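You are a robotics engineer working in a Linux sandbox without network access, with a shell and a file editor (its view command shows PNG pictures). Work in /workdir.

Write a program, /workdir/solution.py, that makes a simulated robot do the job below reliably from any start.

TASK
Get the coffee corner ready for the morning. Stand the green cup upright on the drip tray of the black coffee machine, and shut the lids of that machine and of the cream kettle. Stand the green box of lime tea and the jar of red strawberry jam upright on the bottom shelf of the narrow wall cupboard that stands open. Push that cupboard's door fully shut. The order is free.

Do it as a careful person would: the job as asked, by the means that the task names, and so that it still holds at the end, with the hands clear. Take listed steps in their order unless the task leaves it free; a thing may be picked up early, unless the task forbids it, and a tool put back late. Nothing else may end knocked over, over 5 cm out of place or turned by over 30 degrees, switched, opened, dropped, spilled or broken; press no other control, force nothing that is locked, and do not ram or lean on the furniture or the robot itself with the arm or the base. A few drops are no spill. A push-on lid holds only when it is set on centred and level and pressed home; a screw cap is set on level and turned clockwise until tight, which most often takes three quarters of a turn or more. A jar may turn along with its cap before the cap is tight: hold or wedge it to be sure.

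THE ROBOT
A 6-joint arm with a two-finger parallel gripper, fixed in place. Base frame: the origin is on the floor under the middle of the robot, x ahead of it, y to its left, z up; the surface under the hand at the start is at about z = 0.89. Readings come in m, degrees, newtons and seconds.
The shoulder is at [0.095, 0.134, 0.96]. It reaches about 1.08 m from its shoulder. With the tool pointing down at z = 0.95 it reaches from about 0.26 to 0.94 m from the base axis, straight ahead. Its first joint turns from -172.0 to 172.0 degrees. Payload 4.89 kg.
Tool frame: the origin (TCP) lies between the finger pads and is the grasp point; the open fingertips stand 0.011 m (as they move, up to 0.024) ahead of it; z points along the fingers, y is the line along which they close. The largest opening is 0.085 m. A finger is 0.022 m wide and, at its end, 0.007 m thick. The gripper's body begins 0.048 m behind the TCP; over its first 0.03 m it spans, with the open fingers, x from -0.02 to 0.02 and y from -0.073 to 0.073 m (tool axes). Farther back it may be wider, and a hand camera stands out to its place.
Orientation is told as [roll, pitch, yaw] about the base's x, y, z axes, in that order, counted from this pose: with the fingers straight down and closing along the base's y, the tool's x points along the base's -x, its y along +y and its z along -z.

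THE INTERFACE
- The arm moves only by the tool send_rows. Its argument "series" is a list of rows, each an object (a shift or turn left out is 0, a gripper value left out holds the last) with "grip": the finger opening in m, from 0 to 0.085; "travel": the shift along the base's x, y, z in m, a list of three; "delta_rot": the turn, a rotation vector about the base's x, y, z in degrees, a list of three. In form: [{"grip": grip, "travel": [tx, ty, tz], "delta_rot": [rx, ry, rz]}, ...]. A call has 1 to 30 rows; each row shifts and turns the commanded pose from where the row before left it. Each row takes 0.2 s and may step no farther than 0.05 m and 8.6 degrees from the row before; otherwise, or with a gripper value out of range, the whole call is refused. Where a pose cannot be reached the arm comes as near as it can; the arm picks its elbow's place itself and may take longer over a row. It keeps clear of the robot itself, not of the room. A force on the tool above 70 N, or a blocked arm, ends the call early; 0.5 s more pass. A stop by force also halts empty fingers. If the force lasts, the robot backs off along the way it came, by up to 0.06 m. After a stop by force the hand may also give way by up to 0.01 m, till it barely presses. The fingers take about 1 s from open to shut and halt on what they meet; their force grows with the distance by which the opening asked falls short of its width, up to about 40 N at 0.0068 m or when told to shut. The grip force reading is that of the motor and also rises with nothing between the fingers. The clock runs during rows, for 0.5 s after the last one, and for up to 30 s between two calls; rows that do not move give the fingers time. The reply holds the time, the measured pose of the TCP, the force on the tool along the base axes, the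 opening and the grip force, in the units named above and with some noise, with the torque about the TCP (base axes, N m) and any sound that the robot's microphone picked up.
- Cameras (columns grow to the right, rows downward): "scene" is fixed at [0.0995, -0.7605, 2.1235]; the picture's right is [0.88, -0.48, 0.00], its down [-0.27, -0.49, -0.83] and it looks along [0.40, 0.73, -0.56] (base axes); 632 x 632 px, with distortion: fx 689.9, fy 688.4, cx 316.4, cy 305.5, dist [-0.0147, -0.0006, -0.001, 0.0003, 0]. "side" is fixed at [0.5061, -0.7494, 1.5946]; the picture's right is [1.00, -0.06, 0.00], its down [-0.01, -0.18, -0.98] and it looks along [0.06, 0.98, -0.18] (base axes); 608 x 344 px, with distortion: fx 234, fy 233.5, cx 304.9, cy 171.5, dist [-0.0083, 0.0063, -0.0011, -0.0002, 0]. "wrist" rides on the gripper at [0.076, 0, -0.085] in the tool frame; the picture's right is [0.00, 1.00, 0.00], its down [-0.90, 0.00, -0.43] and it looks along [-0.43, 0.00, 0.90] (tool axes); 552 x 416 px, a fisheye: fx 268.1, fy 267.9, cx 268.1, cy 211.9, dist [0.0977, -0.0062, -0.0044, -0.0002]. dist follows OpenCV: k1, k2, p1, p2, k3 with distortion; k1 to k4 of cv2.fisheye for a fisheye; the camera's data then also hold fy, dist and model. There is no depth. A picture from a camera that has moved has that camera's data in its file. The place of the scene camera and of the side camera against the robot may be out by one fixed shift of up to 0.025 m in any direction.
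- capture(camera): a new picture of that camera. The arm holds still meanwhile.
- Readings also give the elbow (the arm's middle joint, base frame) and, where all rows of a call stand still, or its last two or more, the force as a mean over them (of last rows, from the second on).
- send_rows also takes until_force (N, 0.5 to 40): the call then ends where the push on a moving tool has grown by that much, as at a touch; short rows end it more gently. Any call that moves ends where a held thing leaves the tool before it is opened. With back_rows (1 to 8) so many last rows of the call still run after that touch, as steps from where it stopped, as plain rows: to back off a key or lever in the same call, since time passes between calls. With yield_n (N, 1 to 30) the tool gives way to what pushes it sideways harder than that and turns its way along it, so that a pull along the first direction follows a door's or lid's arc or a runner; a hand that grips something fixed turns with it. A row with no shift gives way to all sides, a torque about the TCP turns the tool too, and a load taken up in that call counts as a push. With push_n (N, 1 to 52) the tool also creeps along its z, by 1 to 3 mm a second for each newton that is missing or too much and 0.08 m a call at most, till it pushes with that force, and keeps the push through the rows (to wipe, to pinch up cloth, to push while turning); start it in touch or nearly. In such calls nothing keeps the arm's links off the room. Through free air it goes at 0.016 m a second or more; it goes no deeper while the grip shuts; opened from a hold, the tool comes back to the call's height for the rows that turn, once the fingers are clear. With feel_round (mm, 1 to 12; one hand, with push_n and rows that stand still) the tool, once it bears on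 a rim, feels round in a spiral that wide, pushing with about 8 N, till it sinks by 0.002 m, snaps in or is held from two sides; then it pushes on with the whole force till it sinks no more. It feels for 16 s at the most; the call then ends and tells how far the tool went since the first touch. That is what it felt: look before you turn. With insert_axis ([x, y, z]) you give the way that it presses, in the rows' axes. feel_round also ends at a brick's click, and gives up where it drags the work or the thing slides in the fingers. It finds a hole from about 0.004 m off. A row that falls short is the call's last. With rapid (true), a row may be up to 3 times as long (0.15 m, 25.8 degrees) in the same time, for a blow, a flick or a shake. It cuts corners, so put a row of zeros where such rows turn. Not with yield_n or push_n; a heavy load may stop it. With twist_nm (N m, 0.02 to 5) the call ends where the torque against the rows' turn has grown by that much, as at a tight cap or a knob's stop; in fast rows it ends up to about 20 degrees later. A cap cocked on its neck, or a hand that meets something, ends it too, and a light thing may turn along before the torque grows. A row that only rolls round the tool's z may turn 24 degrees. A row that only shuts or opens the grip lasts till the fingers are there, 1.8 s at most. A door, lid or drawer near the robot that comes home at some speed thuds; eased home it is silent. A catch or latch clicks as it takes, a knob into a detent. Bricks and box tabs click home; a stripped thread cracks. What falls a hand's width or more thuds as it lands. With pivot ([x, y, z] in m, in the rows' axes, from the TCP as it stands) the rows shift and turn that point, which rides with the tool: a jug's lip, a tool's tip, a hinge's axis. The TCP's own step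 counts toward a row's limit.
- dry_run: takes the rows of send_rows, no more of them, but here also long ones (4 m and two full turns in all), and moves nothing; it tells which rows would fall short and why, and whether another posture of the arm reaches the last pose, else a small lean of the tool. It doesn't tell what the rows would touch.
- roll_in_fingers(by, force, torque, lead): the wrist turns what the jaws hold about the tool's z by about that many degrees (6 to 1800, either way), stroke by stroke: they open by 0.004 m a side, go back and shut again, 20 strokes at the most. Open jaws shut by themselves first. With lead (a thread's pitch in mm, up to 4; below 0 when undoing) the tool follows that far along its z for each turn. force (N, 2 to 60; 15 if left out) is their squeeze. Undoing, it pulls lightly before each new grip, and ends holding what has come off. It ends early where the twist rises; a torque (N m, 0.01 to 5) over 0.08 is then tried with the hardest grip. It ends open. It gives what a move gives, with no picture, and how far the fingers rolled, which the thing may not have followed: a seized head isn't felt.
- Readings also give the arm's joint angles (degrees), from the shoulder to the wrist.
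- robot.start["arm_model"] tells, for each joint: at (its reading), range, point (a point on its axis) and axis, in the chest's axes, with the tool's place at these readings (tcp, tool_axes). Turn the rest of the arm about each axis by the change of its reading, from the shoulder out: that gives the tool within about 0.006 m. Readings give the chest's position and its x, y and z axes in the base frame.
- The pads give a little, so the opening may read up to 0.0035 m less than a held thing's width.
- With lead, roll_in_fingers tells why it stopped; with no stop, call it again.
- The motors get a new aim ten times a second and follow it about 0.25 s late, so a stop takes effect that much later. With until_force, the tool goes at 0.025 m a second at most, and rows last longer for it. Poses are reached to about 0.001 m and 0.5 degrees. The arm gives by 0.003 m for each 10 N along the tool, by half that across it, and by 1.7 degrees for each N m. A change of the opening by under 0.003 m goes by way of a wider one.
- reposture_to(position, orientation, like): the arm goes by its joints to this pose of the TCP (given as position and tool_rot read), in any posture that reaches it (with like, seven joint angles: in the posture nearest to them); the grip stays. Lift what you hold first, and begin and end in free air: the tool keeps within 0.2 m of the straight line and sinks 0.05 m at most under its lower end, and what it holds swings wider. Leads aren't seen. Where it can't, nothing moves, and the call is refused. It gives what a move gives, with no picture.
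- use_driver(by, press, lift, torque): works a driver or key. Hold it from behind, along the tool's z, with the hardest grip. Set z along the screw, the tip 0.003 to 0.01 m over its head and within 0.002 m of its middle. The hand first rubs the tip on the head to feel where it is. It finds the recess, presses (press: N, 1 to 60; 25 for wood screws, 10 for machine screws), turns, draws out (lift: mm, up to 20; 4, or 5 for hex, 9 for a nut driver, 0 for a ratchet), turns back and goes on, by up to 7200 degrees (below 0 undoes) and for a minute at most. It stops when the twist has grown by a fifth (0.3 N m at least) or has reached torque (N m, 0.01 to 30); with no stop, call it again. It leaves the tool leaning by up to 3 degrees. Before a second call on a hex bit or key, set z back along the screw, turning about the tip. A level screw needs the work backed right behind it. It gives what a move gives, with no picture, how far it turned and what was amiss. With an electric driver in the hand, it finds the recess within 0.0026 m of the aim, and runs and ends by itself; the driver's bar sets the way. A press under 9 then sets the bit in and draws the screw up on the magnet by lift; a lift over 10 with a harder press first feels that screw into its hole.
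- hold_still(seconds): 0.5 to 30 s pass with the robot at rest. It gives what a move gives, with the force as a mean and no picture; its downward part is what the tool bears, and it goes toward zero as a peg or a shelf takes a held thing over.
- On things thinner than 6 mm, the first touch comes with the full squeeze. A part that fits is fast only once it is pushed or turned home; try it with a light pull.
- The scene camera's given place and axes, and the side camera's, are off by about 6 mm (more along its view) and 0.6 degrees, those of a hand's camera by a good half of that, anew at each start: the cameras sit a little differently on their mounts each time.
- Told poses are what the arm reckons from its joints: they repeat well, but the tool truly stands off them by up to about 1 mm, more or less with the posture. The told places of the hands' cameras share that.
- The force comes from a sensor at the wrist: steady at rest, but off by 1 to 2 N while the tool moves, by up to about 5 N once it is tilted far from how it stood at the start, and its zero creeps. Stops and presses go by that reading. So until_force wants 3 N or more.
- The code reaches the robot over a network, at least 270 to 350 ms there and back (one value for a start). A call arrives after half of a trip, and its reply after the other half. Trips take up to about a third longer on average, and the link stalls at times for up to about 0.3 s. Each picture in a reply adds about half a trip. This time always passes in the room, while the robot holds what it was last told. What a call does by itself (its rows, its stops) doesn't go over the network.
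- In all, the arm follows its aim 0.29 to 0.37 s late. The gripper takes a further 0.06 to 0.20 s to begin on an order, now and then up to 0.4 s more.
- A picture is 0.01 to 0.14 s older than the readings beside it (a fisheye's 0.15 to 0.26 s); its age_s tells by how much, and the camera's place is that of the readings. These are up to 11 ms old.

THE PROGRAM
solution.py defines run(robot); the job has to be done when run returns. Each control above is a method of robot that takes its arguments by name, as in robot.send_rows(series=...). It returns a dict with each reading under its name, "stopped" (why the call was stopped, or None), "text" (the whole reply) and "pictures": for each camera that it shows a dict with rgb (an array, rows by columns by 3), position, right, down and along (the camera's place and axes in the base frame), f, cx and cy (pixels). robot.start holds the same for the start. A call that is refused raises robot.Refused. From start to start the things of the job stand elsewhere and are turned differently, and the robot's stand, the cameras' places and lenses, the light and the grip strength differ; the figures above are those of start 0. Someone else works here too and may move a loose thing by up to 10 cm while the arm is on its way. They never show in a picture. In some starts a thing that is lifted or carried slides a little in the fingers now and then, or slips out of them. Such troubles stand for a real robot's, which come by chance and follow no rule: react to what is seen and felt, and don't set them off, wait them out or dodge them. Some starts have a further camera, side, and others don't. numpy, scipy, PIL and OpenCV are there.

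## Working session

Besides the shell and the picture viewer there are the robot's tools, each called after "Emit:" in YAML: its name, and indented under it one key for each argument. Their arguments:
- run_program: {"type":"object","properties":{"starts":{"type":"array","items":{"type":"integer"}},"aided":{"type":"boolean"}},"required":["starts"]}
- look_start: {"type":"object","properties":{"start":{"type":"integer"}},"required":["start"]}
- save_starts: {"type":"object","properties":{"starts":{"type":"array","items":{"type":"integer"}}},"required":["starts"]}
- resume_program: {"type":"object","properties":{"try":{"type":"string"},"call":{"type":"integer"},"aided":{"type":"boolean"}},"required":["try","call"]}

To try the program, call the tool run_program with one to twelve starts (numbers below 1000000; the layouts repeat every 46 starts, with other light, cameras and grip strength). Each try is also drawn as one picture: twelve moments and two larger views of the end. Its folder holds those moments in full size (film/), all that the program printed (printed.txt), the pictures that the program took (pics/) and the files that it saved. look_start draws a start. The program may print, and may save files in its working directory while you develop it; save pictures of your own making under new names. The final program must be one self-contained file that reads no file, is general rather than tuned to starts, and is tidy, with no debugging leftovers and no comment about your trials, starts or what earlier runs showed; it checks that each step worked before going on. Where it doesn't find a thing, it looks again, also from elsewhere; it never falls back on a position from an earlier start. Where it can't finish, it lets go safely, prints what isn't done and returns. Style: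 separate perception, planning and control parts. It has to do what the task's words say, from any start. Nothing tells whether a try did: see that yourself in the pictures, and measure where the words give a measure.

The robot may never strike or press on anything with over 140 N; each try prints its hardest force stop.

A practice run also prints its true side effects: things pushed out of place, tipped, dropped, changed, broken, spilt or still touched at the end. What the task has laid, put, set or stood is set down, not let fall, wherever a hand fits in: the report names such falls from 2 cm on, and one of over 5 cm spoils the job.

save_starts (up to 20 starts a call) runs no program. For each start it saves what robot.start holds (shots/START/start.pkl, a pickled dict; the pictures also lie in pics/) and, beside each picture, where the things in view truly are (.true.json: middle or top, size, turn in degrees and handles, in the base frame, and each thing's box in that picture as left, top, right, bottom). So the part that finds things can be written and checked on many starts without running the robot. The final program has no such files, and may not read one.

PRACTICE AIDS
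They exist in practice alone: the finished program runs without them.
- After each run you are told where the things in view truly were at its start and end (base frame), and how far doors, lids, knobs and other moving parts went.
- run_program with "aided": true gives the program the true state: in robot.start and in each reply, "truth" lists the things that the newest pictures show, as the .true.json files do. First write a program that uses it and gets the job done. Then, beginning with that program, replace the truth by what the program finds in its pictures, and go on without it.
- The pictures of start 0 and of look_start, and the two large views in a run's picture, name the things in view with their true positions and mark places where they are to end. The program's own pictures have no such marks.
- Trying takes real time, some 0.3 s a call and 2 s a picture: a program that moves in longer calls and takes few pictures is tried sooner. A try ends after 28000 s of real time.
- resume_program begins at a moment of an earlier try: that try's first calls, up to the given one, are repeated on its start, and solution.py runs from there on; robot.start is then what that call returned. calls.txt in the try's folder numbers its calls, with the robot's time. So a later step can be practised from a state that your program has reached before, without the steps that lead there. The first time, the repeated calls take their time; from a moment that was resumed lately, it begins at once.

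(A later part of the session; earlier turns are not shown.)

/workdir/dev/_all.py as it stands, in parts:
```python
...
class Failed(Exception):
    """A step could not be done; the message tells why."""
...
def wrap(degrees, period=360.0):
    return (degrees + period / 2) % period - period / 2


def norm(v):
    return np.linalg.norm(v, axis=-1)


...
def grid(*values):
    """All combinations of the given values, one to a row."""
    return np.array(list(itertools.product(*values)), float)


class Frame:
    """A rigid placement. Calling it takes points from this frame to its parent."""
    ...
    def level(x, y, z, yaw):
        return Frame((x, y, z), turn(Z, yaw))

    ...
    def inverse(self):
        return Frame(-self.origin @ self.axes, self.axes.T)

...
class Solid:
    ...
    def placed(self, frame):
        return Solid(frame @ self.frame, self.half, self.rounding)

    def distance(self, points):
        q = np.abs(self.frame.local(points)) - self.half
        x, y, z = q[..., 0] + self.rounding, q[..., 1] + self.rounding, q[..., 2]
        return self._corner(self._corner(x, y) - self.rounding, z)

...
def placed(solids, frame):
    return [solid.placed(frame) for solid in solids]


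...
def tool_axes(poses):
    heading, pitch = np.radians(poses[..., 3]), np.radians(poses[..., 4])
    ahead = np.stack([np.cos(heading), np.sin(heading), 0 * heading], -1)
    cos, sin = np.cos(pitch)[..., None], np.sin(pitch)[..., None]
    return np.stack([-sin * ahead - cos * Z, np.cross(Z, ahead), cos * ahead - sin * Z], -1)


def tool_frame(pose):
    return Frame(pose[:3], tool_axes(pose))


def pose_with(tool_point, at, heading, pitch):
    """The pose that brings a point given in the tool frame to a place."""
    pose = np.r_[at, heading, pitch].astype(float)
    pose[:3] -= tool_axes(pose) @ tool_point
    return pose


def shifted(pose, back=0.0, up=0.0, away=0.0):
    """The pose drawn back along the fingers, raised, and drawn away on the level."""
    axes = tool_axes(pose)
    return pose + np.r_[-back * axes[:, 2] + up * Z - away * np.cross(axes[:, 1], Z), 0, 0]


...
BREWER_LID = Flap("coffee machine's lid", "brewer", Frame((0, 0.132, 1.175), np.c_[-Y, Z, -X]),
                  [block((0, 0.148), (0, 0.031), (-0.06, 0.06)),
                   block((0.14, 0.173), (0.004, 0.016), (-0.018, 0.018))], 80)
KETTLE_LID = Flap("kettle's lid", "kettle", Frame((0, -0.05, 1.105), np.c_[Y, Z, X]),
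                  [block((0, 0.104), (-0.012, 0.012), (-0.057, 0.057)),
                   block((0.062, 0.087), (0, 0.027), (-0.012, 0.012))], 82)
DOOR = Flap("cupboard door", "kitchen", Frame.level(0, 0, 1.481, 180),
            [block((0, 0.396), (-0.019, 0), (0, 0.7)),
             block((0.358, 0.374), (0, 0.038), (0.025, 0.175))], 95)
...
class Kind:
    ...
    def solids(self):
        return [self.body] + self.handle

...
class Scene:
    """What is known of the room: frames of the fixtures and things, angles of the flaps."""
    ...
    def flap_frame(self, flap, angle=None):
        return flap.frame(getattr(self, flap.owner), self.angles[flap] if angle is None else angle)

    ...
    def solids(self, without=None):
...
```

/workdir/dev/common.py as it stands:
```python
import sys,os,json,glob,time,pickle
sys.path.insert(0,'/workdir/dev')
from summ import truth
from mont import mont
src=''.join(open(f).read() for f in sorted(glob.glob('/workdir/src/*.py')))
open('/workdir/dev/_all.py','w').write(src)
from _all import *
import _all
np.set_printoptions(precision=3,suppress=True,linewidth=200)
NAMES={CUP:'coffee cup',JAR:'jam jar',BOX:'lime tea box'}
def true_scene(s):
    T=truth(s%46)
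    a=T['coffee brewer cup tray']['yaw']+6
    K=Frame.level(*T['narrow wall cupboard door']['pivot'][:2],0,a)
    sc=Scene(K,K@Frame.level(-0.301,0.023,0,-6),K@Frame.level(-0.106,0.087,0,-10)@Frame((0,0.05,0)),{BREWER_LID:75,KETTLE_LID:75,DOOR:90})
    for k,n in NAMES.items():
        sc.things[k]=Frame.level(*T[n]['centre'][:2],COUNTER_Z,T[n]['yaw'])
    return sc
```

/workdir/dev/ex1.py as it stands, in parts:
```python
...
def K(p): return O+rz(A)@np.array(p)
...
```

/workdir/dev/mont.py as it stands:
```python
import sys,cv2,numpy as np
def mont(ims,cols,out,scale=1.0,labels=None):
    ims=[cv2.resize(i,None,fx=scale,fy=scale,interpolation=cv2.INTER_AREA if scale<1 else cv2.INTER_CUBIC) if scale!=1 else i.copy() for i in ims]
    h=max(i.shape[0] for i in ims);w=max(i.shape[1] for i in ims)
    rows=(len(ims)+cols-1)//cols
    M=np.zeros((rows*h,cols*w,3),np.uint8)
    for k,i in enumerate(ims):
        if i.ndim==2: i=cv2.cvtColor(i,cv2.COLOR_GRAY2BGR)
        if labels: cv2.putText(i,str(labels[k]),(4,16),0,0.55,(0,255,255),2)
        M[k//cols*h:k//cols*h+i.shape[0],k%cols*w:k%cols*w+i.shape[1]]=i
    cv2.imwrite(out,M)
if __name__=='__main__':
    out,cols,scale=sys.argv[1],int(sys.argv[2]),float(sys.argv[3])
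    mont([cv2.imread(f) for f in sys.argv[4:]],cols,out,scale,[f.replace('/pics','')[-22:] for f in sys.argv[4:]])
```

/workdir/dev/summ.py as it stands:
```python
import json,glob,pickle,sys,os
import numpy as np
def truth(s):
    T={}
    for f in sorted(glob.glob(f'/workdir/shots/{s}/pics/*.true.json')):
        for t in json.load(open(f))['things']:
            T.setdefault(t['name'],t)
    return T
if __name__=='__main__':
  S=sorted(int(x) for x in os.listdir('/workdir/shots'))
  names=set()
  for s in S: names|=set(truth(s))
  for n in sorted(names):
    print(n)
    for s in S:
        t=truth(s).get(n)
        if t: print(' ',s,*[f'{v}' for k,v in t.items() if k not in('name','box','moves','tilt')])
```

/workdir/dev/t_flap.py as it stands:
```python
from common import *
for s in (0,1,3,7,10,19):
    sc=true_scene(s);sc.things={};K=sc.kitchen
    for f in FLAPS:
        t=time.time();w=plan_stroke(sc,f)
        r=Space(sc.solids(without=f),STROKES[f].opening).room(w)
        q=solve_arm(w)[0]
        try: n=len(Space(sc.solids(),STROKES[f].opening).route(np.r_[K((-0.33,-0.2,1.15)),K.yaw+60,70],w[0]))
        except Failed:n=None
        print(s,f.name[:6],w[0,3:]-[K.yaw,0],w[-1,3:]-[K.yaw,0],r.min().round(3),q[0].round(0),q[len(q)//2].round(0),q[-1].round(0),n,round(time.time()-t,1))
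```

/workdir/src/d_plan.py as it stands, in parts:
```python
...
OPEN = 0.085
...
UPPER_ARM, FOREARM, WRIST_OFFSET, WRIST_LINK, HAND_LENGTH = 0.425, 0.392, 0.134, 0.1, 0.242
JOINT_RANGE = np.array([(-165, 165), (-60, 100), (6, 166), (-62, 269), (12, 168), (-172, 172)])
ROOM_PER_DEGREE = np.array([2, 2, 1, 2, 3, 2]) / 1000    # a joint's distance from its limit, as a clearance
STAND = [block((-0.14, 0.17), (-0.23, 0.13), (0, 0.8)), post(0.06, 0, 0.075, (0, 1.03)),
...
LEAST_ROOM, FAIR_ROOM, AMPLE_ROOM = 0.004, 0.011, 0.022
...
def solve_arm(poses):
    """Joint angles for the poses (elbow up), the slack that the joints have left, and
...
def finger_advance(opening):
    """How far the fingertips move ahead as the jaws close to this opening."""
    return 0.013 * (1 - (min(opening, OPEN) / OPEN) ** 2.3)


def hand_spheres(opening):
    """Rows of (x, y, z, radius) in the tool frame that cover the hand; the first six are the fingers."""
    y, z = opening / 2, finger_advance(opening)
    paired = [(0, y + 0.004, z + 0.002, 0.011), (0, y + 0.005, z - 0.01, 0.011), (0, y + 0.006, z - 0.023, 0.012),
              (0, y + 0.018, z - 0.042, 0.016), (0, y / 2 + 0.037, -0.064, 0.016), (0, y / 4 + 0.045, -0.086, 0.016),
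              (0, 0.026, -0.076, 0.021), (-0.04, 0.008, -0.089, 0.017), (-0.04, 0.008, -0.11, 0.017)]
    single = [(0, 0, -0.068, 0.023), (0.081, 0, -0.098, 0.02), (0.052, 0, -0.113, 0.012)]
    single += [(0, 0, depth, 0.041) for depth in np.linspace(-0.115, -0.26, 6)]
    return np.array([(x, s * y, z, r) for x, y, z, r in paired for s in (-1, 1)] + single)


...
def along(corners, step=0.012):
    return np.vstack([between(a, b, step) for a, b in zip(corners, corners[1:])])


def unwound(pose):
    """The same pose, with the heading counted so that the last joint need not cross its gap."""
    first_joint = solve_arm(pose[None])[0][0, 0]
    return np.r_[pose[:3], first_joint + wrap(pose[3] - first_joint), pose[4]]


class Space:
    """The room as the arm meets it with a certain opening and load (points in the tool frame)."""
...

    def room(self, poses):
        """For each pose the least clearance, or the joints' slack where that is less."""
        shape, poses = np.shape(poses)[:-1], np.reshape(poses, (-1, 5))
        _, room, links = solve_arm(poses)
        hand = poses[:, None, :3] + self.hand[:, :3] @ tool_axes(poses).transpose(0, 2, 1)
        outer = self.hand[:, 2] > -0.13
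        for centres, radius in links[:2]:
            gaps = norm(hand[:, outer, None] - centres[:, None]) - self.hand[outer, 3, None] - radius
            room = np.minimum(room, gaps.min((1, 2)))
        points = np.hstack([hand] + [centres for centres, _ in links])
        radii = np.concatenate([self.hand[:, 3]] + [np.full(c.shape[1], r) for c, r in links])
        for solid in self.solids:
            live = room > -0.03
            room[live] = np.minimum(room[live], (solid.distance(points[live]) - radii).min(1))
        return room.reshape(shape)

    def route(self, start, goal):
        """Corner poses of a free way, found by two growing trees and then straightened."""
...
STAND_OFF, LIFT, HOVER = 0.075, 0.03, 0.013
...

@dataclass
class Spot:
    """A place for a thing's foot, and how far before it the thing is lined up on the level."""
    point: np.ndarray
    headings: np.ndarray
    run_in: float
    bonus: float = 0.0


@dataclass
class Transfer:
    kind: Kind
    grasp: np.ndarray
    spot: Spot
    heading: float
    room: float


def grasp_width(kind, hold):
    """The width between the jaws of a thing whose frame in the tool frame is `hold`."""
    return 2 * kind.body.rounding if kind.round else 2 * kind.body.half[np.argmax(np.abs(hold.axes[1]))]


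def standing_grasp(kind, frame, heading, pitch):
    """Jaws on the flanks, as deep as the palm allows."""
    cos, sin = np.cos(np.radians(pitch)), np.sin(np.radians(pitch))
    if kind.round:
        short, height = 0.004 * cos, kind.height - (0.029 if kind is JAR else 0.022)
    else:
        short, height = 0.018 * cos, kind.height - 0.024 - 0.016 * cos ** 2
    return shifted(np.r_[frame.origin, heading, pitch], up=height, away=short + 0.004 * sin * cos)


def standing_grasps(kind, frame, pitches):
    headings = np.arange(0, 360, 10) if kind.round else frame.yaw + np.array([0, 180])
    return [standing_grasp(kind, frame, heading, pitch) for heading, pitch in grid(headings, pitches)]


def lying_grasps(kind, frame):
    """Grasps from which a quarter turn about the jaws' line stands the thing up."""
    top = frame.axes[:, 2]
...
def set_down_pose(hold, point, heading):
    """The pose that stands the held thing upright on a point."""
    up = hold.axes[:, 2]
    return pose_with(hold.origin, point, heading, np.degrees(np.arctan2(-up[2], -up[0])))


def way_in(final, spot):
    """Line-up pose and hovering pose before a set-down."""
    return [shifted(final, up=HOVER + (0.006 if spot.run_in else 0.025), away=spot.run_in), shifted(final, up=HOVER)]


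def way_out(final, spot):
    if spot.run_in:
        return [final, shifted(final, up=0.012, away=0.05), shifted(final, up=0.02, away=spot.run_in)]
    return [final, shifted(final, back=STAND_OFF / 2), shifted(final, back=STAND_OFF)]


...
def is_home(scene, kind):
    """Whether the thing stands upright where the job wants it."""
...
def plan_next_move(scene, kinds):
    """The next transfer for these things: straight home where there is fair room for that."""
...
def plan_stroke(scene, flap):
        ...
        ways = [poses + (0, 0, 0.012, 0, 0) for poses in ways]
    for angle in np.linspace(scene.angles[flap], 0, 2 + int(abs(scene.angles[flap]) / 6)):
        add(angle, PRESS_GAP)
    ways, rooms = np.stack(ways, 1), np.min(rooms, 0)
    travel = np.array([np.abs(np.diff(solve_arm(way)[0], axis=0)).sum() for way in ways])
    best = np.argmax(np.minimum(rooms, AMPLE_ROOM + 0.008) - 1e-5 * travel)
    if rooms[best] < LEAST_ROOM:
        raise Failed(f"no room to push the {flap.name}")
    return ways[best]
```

```bash
cd /workdir; cat > dev/t_door.py <<'E'
from common import *
for s in (10,19):
  sc=true_scene(s);sc.things={};K=sc.kitchen;sc.angles.update({BREWER_LID:0,KETTLE_LID:0})
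  for r in (0.22,0.29):
    print(s,r,'headings 0..200')
    H=np.arange(0,201,10)
    for p in (-60,-45,-30,-15,15,30,45):
      line=''
      for ang in (90,75,60,45,30,15,0):
        fr=sc.flap_frame(DOOR,ang)
        poses=np.array([pose_with(0.013*Z,fr((r,0.014,0.028)),K.yaw+h,p) for h in H])
        b=Space(placed(DOOR.solids,fr),0);b.hand=b.hand[b.hand[:,2]<-0.06]
        rm=np.minimum(Space(sc.solids(without=DOOR),0).room(poses),b.room(poses))
        line+=''.join('#' if x>0.02 else '+' if x>0.008 else '.' for x in rm)+' '
      print(f'{p:4d}',line)
E
python3 dev/t_door.py
```

```text
10 0.22 headings 0..200
 -60 +++++++++............ +++++++#+++.......... +++++++++............ ++++##+++............ +++####+++........... ...#####+++.......... ......#######........ 
 -45 +++++................ +++......++.......... ++.....+++........... ......++++........... ....++++##+.......... ...+++#####+......... ...++#######+........ 
 -30 ++................... +.................... ..........+.......... ........+#+.......... .......+##+.......... .....+#####+......... ....+#######......... 
 -15 #++.................. +.................... ..................... ........+++.......... .......+#++.......... .....+####+.......... ....+######+......... 
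  15 #++.................. +.................... ..................... ........+++.......... .......+#+++......... .....+####++......... ....+######+......... 
  30 ++................... ..................... ..................... .........++.......... .......+###.......... ......+####.......... ....+######.......... 
  45 ..................... ..................... ..................... ..................... ........++........... ......+##+........... .....+###............ 
10 0.29 headings 0..200
 -60 +++++++++#........... ++++++++............. +++++++.............. +++++++.............. +++#++++............. ..+####++............ .......##+++......... 
 -45 +++++................ +++.................. ++.....+............. ......+++............ ....++++#+........... ...+++####+.......... ..+++######+++....... 
 -30 ++................... +.................... ..................... ........+............ .......++#........... .....++####.......... ....++######+........ 
 -15 #++.................. +.................... ..................... ..................... .........+........... ........+#+.......... ......+####+......... 
  15 #++.................. +.................... ..................... ..................... ..........+#......... ........+#+++........ .......+###++........ 
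  30 ++................... ..................... ..................... ..................... ..........++......... .........+##......... .......+####......... 
  45 ..................... ..................... ..................... ..................... ..................... .........+#.......... ........+#+.......... 
19 0.22 headings 0..200
 -60 ++++++............... ++++++............... ++++++............... .+++++............... .++++++.............. ...+++++............. ......++++........... 
 -45 +++++................ +++.................. ++.....+............. ......+++............ ....++++#............ ...+++###+........... ..+++#####+.......... 
 -30 ++................... +.................... ..................... ........+............ .......+##........... .....+#####.......... ....+######+......... 
 -15 #++.................. +.................... ...........+++....... ........+...+++...... .......+#+...++...... .....+####+.......... ....+######+......... 
  15 #++.................. +.................... ..........+#......... ........++##+........ .......+#++##........ .....+####++#+....... ....+######+++....... 
  30 ++................... ..................... ..........++......... .........+##......... .......+####+........ ......+######........ ....+########........ 
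  45 ..................... ..................... ..................... .........+#+......... ........+###......... ......+#####+........ .....+######......... 
19 0.29 headings 0..200
 -60 +++++................ ++++................. +++++................ .+++++............... ..+++++.............. ...+++++............. .......+++........... 
 -45 +++++................ +++.................. ++.............++.... ......++.......++++.. ....+++++............ ...+++####........... ..+++######+......... 
 -30 ++................... +.................... ............+++++.... ............++++++... .......+++....++++... .....++####.......... ....++######......... 
 -15 #++.................. +.................... ............++....... ...........+#++...... ............+#++..... ........+#+...+++.... ......+####+......... 
  15 #++.................. +.................... ..................... ...........+#+....... ..........+###+...... ........+#++##+...... .......+###++#....... 
  30 ++................... ..................... ..................... ............+........ ..........+##+....... .........+####....... .......+######....... 
  45 ..................... ..................... ..................... ..................... ...........+#........ .........+###+....... ........+####........ 
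```

```bash
cd /workdir; python3 - <<'E'
s=open('src/d_plan.py').read()
a=s.index("@dataclass\nclass Stroke")
s=s[:a]+'''@dataclass
class Stroke:
    """How the fingers shut a flap: their opening, how far they reach in to it, and for the open
    and the shut end the fingertips' spot in its frame and the headings and pitches to try."""
    opening: float
    reach_in: float
    spots: tuple
    headings: tuple
    pitches: tuple


STROKES = {
    BREWER_LID: Stroke(0.0, 0.1, ((0.15, 0.03, 0), (0.125, 0.03, 0)), ((70, 80, 90),) * 2, ((18, 22, 26), (45, 55))),
    KETTLE_LID: Stroke(0.05, 0.04, ((0.07, 0.01, 0),) * 2, ((82, 90), (90,)), ((35, 45), (50, 60))),
    DOOR: Stroke(0.0, 0.07, ((0.28, 0, 0.026),) * 2, (range(20, 91, 10), range(50, 111, 10)),
                 ((-70, -65, -60, -55), (-55, -45, -35))),
}
PRESS_GAP = 0.008


def plan_stroke(scene, flap):
    """Poses from a stand-off, round the flap's arc, to just short of its being shut."""
    stroke = STROKES[flap]
    options = grid(stroke.headings[0], stroke.pitches[0], stroke.headings[1], stroke.pitches[1])
    options[:, ::2] += getattr(scene, flap.owner).yaw
    space = Space(scene.solids(without=flap), stroke.opening)
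    tip = (0.011 + finger_advance(stroke.opening)) * Z

    def bearing_on(angle, gap):
        """Poses whose fingers stand off the flap by the gap, and the room that they leave."""
        share = np.clip(angle / (flap.widest - 5), 0, 1)
        frame = scene.flap_frame(flap, angle)
        spot = frame(np.array([share, 1 - share]) @ stroke.spots)
        poses = np.array([pose_with(tip, spot, *(share * o[:2] + (1 - share) * o[2:])) for o in options])
        for _ in range(8):
            gaps = np.min([s.distance(space.hand_points(poses)) for s in placed(flap.solids, frame)], 0) - space.hand[:, 3]
            poses[:, :3] += np.outer(gap - gaps[:, :8].min(1), frame.axes[:, 1])
        flap_room = Space(placed(flap.solids, frame), stroke.opening).room(poses) - gap + 2 * AMPLE_ROOM
        return poses, np.minimum(space.room(poses), np.where(flap_room > 2 * AMPLE_ROOM - 0.003, flap_room, 0))

    angle = scene.angles[flap]
    steps = [bearing_on(angle, 0.016)] + [bearing_on(a, PRESS_GAP) for a in np.linspace(angle, 0, 2 + int(abs(angle) / 6))]
    ways, rooms = np.stack([poses for poses, _ in steps], 1), np.min([room for _, room in steps], 0)
    travel = np.array([np.abs(np.diff(solve_arm(way)[0], axis=0)).sum() for way in ways])
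    best = np.argmax(np.minimum(rooms, AMPLE_ROOM + 0.008) - 1e-5 * travel)
    if rooms[best] < LEAST_ROOM:
        raise Failed(f"no room to push the {flap.name}")
    return np.vstack([shifted(ways[best, 0], back=stroke.reach_in), ways[best]])


'''
s=s.replace('''    def room(self, poses):''','''    def hand_points(self, poses):
        return poses[:, None, :3] + self.hand[:, :3] @ tool_axes(poses).transpose(0, 2, 1)

    def room(self, poses):''').replace("hand = poses[:, None, :3] + self.hand[:, :3] @ tool_axes(poses).transpose(0, 2, 1)\n        outer","hand = self.hand_points(poses)\n        outer").replace("the first six are","the first eight are")
open('src/d_plan.py','w').write(s)
E
python3 dev/t_flap.py
```

```text
0 coffee [84. 26.] [74. 45.] -0.008 [  2.   6.  79. 143.  57. -18.] [  3.   3.  88. 142.  65. -19.] [  3.  -1.  98. 139.  72. -19.] 2 0.3
0 kettle [80.   45.13] [80. 50.] 0.024 [-11.  15.  80. 129.  59. -36.] [ -5.  27.  68. 130.  64. -32.] [ -3.  32.  64. 129.  67. -31.] 2 0.1
0 cupboa [ 20. -55.] [ 60. -45.] 0.019 [-33.  28.  86. 259.  86.   6.] [-27.   7. 105. 254.  78.  15.] [  3.  16.  92. 243.  81.   9.] 2 2.9
1 coffee [84. 26.] [74. 45.] -0.008 [  6.   4.  82. 145.  61. -16.] [  8.   1.  91. 143.  68. -16.] [  8.  -4. 101. 140.  75. -15.] 2 0.2
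1 kettle [80.   45.13] [80. 50.] 0.024 [ -8.  10.  85. 132.  61. -34.] [ -2.  22.  75. 133.  66. -29.] [ -0.  28.  70. 133.  68. -28.] 2 0.1
1 cupboa [ 20. -55.] [ 70. -35.] 0.014 [-31.  23.  94. 262.  86.   5.] [-28.  -2. 112. 249.  73.  18.] [  2.   7.  99. 233.  71.  14.] 2 2.8
3 coffee [84. 26.] [74. 45.] -0.008 [ 48.   4.  81. 144.  58. -18.] [ 49.   1.  90. 142.  65. -19.] [ 49.  -3. 100. 139.  73. -18.] 2 0.2
3 kettle [80.   45.13] [80. 50.] 0.024 [ 34.  12.  83. 130.  60. -36.] [ 40.  24.  72. 131.  64. -32.] [ 42.  30.  67. 131.  67. -31.] 2 0.1
3 cupboa [ 20. -55.] [ 70. -35.] 0.017 [ 12.  26.  90. 261.  85.   7.] [ 14.   1. 109. 250.  71.  21.] [ 43.   8.  98. 234.  68.  16.] 3 2.9
7 coffee [84. 26.] [74. 45.] -0.008 [ 11.   1.  84. 147.  65. -13.] [ 13.  -1.  93. 145.  72. -13.] [ 14.  -6. 102. 141.  79. -11.] 2 0.2
7 kettle [80.   45.13] [80. 50.] 0.024 [ -5.   6.  90. 134.  63. -31.] [  1.  19.  80. 136.  68. -27.] [  3.  25.  76. 136.  70. -26.] 2 0.1
7 cupboa [ 20. -55.] [ 70. -35.] 0.009 [-30.  17. 102. 264.  87.   4.] [-24.  -7. 117. 248.  76.  15.] [  8.   4. 102. 232.  76.  10.] 2 2.5
10 coffee [84. 26.] [74. 45.] -0.008 [ -2.  10.  74. 141.  54. -21.] [ -1.   6.  84. 140.  61. -22.] [ -1.   2.  95. 137.  69. -23.] 2 0.2
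10 kettle [80.   45.13] [80. 50.] 0.024 [-14.  20.  73. 126.  58. -39.] [ -8.  31.  61. 126.  62. -34.] [ -6.  37.  55. 125.  65. -33.] 2 0.1
10 cupboa [ 20. -55.] [ 60. -35.] 0.026 [-34.  34.  77. 256.  85.   7.] [-31.   9. 100. 248.  74.  17.] [ -3.  13.  92. 231.  75.  11.] 2 3.4
19 coffee [84. 26.] [74. 45.] -0.008 [  7.  -5.  91. 145.  62. -15.] [  9.  -8.  99. 143.  69. -15.] [ 10. -13. 108. 139.  76. -14.] 2 0.6
19 kettle [72.208 45.13 ] [80. 50.] 0.024 [ -7.  -1.  98. 137.  67. -26.] [ -2.  12.  88. 139.  69. -25.] [ -0.  19.  84. 137.  68. -28.] 2 0.3
19 cupboa [ 20. -55.] [ 70. -35.] 0.006 [-37.  14. 106. 266.  83.  10.] [-37. -13. 121. 249.  67.  26.] [  3.  -3. 109. 233.  72.  13.] 3 3.6
```

```bash
cd /workdir; python3 - <<'E'
s=open('src/d_plan.py').read()
s=s.replace("(-62, 269)","(-64, 271)").replace("[2, 2, 1, 2, 3, 2]","[2, 2, 1, 3, 3, 2]").replace("Stroke(0.0, 0.1,","Stroke(0.0, 0.045,").replace("((-70, -65, -60, -55), (-55, -45, -35))","((-60, -55, -50), (-45, -35))").replace("(range(20, 91, 10), range(50, 111, 10))","(range(10, 61, 10), range(60, 101, 10))")
s=s.replace("""    ways, rooms = np.stack([poses for poses, _ in steps], 1)""","""    stand_offs = np.array([shifted(pose, back=stroke.reach_in) for pose in steps[0][0]])
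    steps.insert(0, (stand_offs, space.room(stand_offs)))
    ways, rooms = np.stack([poses for poses, _ in steps], 1)""").replace("return np.vstack([shifted(ways[best, 0], back=stroke.reach_in), ways[best]])","return ways[best]")
open('src/d_plan.py','w').write(s)
E
cat > src/e_control.py <<'E'
# ======================================================================================
# Control
# ======================================================================================

FREE_STEP, LOADED_STEP, GENTLE_STEP, FEELING_STEP = 0.04, 0.026, 0.012, 0.004   # travel per row
ROWS_PER_RUN, SETTLE_ROWS = 23, 2
TOOL_AT_ZERO = np.diag([-1.0, 1.0, -1.0])


class Arm:
    """Turns ways of poses into rows and keeps the latest readings."""

    def __init__(self, robot):
        self.robot, self.reading = robot, robot.start

    @property
    def frame(self):
        rotation = Rotation.from_euler("xyz", self.reading["tool_rot"], degrees=True)
        return Frame(self.reading["position"], rotation.as_matrix() @ TOOL_AT_ZERO)

    @property
    def pose(self):
        x, y, z = self.frame.axes.T
        return np.r_[self.frame.origin, np.degrees([np.arctan2(-y[0], y[1]), np.arctan2(-z[2], -x[2])])]

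    @property
    def opening(self):
        return self.reading["opening"]

    def _send(self, rows, **options):
        self.reading = self.robot.send_rows(series=rows, **options)
        return self.reading["stopped"]

    def grip(self, opening):
        return self._send([{"grip": float(np.clip(opening, 0, OPEN))}] * 2)

    def force(self):
        """The mean force on the tool at rest."""
        self.reading = self.robot.hold_still(seconds=0.5)
        return np.array(self.reading["wrist_force"])

    def glide(self, poses, step, until_force=None):
        """Moves through the poses with a soft start and end. Returns why it stopped early, or None."""
        corners = np.vstack([self.pose, poses])
        corners[0] = unwound(corners[0])
        corners[1:, 3] += unwound(corners[1])[3] - corners[1, 3]
        way = along(corners, 0.003)
        steps = np.abs(np.diff(way, axis=0))
        turn_step = min(7.0, 300 * step)
        rows = np.max([norm(steps[:, :3]) / step, norm(steps[:, 3:]) / turn_step,
                       np.abs(wrap(np.diff(solve_arm(way)[0], axis=0))).max(1) / (1.4 * turn_step)], 0)
        clock = np.r_[0, np.cumsum(rows)]
        marks = np.linspace(0, clock[-1], int(clock[-1] / ROWS_PER_RUN) + 2)
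        for begin, end in zip(marks, marks[1:]):
            speeds = np.convolve(np.ones(int(end - begin) + 1), np.ones(4 if step > GENTLE_STEP else 2))
            ticks = begin + (end - begin) * np.cumsum(speeds) / speeds.sum()
            targets = np.array([np.interp(ticks, clock, column) for column in way.T]).T
            stopped = self._run([tool_frame(pose) for pose in targets], until_force)
            if stopped:
                return stopped
        return None

    def _run(self, frames, until_force):
        rows, last = [], self.frame
        for frame in frames + frames[-1:] * SETTLE_ROWS:
            rotation = Rotation.from_matrix(frame.axes @ last.axes.T).as_rotvec(degrees=True)
            rows.append({"travel": (frame.origin - last.origin).tolist(), "delta_rot": rotation.tolist()})
            last = frame
        stopped = self._send(rows, **({"until_force": until_force} if until_force else {}))
        return stopped or ("fell short" if norm(self.frame.origin - last.origin) > 0.012 else None)

    def travel(self, corners, step):
        """Moves from corner to corner of a route, halting at each."""
        for corner in corners[1:]:
            stopped = self.glide([corner], step)
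            if stopped:
                return stopped
        return None


E
cat > dev/aided1.py <<'E'
import time
SURVEY=[(-0.45,-0.12,1.20,85,85),(-0.17,-0.15,1.15,25,85),(-0.27,-0.15,1.22,85,45),(-0.45,-0.12,1.22,35,45),(-0.26,-0.13,1.60,70,20)]
NAMES={CUP:'coffee cup',JAR:'jam jar',BOX:'lime tea box',BREWER_LID:'coffee brewer lid',KETTLE_LID:'kettle lid',DOOR:'narrow wall cupboard door'}
class Spy:
    def __init__(s,r): s.r=r;s.start=r.start;s.Refused=r.Refused;s.n=0
    def __getattr__(s,name):
        def call(**kw):
            r=getattr(s.r,name)(**kw);s.n+=1
            if name!='capture':
                extra=[l for l in r['text'].split('\n') if l.split(':')[0] not in ('clock','position','tool_rot','wrist_force','moment','opening','grip_force','joint angles','elbow','chest position','chest axes',"joints allow a turn about the tool's z of")]
                print(f"  #{s.n} {r['clock']} {len(kw.get('series',[]))}r uf={kw.get('until_force')} p={r['position']} F={r['wrist_force']} o={r['opening']} g={r['grip_force']} {r['stopped'] or ''} {extra or ''}")
            return r
        return call
def run(robot):
    np.set_printoptions(precision=4,suppress=True,linewidth=200)
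    robot=Spy(robot);arm=Arm(robot)
    tr=robot.start['truth'];print(str(tr)[:200])
    things=lambda t:{x['name']:x for x in (t['things'] if isinstance(t,dict) else t)}
    T=things(tr)
    K=Frame.level(*T['narrow wall cupboard door']['pivot'][:2],0,T['coffee brewer cup tray']['yaw']+6)
    sc=Scene(K,K@Frame.level(-0.301,0.023,0,-6),K@Frame.level(-0.106,0.087,0,-10)@Frame((0,0.05,0)),{BREWER_LID:75,KETTLE_LID:75,DOOR:90})
    def look(tag,cam='wrist'):
        r=robot.capture(camera=cam);T=things(r['truth'])
        for k in KINDS:
            if NAMES[k] in T:
                t=T[NAMES[k]];f=Frame.level(*t['centre'][:2],t['foot_top_z'][0],t['yaw'])
                if k in sc.things and norm(f.origin-sc.things[k].origin)>0.002: print('MOVED',k.name,f.origin-sc.things[k].origin,wrap(f.yaw-sc.things[k].yaw),t['tilt'])
                sc.things[k]=f
        for f in FLAPS:
            if NAMES[f] in T: sc.angles[f]=T[NAMES[f]]['now']
        print('look',tag,robot.n,list(sc.angles.values()))
    def go(p,step=FREE_STEP,space=None):
        s=arm.travel((space or Space(sc.solids(),arm.opening)).route(arm.pose,p),step);print('err',arm.pose[:3]-p[:3],wrap(arm.pose[3:]-p[3:]));return s
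    kp=lambda v:np.r_[K(v[:3]),K.yaw+v[3],v[4]]
    for v in SURVEY: go(kp(v));look('survey')
    for n in range(8):
        kinds=[k for k in KINDS if not is_home(sc,k)]
        if not kinds:break
        p=plan_next_move(sc,kinds)
        if p is None: print('NO PLAN');break
        k=p.kind;print('PLAN',k.name,p.grasp,p.spot.point,p.heading,p.room)
        f0=sc.things[k]
        go(shifted(p.grasp,back=STAND_OFF));look('pre')
        if norm(sc.things[k].origin-f0.origin)>0.003: continue
        arm.glide([p.grasp],GENTLE_STEP,6);arm.grip(0)
        hold=arm.frame.inverse()@sc.things[k];look('gripped')
        if arm.glide([shifted(p.grasp,up=LIFT)],GENTLE_STEP): look('lost');look('lost','scene');arm.grip(OPEN);continue
        fin=set_down_pose(hold,p.spot.point,p.heading);a,b=way_in(fin,p.spot)
        if go(a,LOADED_STEP,Space(sc.solids(without=k),arm.opening,hold(k.hull))): look('lost');look('lost','scene');arm.grip(OPEN);continue
        sc.things[k]=arm.frame@hold;look('held');hold=arm.frame.inverse()@sc.things[k]
        fin=set_down_pose(hold,p.spot.point,p.heading);a,b=way_in(fin,p.spot)
        arm.glide([a,b],GENTLE_STEP,8);arm.force()
        arm.glide([shifted(fin,up=-0.008)],0.002,3.5);print('touch',arm.pose[:3]-fin[:3]);arm.force()
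        sc.things[k]=arm.frame@hold
        arm.grip(OPEN);arm.glide(way_out(arm.pose,p.spot)[1:],GENTLE_STEP);look('placed')
    for f in FLAPS:
        print('FLAP',f.name);w=plan_stroke(sc,f)
        go(w[0]);arm.grip(STROKES[f].opening);look('flap0')
        arm.glide(w[1:3],GENTLE_STEP,8)
        for part in np.array_split(w[3:],4): arm.glide(part,GENTLE_STEP,20);look('flap')
        n=sc.flap_frame(f,0).axes[:,1]
        arm.glide([w[-1]-np.r_[0.025*n,0,0]],0.002,10);print('press',(arm.pose[:3]-w[-1,:3])@n);arm.force();look('pressed')
        arm.glide([w[-1]+np.r_[0.02*n,0,0]],GENTLE_STEP);arm.glide([shifted(arm.pose,back=0.05)],GENTLE_STEP);arm.grip(OPEN);look('after')
    go(kp(SURVEY[4]));look('end');go(kp(SURVEY[2]));look('end');go(kp(SURVEY[3]));look('end');look('end','scene')
E
cat src/*.py dev/aided1.py > solution.py; python3 dev/t_flap.py | cut -c1-60
```

```text
0 coffee [84. 26.] [74. 45.] 0.005 [  5.  13.  74. 147.  60.
0 kettle [80.   45.13] [80. 50.] 0.024 [-11.  15.  80. 129. 
0 cupboa [ 10. -50.] [ 60. -35.] 0.028 [-29.  25.  88. 254. 
1 coffee [84. 26.] [74. 45.] 0.005 [  9.  10.  78. 149.  63.
1 kettle [80.   45.13] [80. 50.] 0.024 [ -8.  10.  85. 132. 
1 cupboa [ 10. -50.] [ 60. -35.] 0.028 [-27.  20.  96. 256. 
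3 coffee [84. 26.] [74. 45.] 0.005 [ 51.  11.  77. 148.  61.
3 kettle [80.   45.13] [80. 50.] 0.024 [ 34.  12.  83. 130. 
3 cupboa [ 10. -50.] [ 60. -35.] 0.028 [ 16.  23.  92. 255. 
7 coffee [84. 26.] [74. 45.] 0.005 [ 14.   8.  80. 150.  68.
7 kettle [80.   45.13] [80. 50.] 0.024 [ -5.   6.  90. 134. 
7 cupboa [ 10. -50.] [ 60. -45.] 0.028 [-24.  15. 103. 259. 
10 coffee [84. 26.] [74. 45.] 0.005 [  1.  16.  70. 145.  56
10 kettle [80.   45.13] [80. 50.] 0.024 [-14.  20.  73. 126.
10 cupboa [ 20. -50.] [ 60. -35.] 0.028 [-34.  30.  81. 252.
19 coffee [84. 26.] [74. 45.] 0.005 [ 11.   1.  88. 150.  65
19 kettle [72.208 45.13 ] [80. 50.] 0.024 [ -7.  -1.  98. 13
19 cupboa [ 10. -50.] [ 60. -45.] 0.028 [-32.  11. 108. 259.
```

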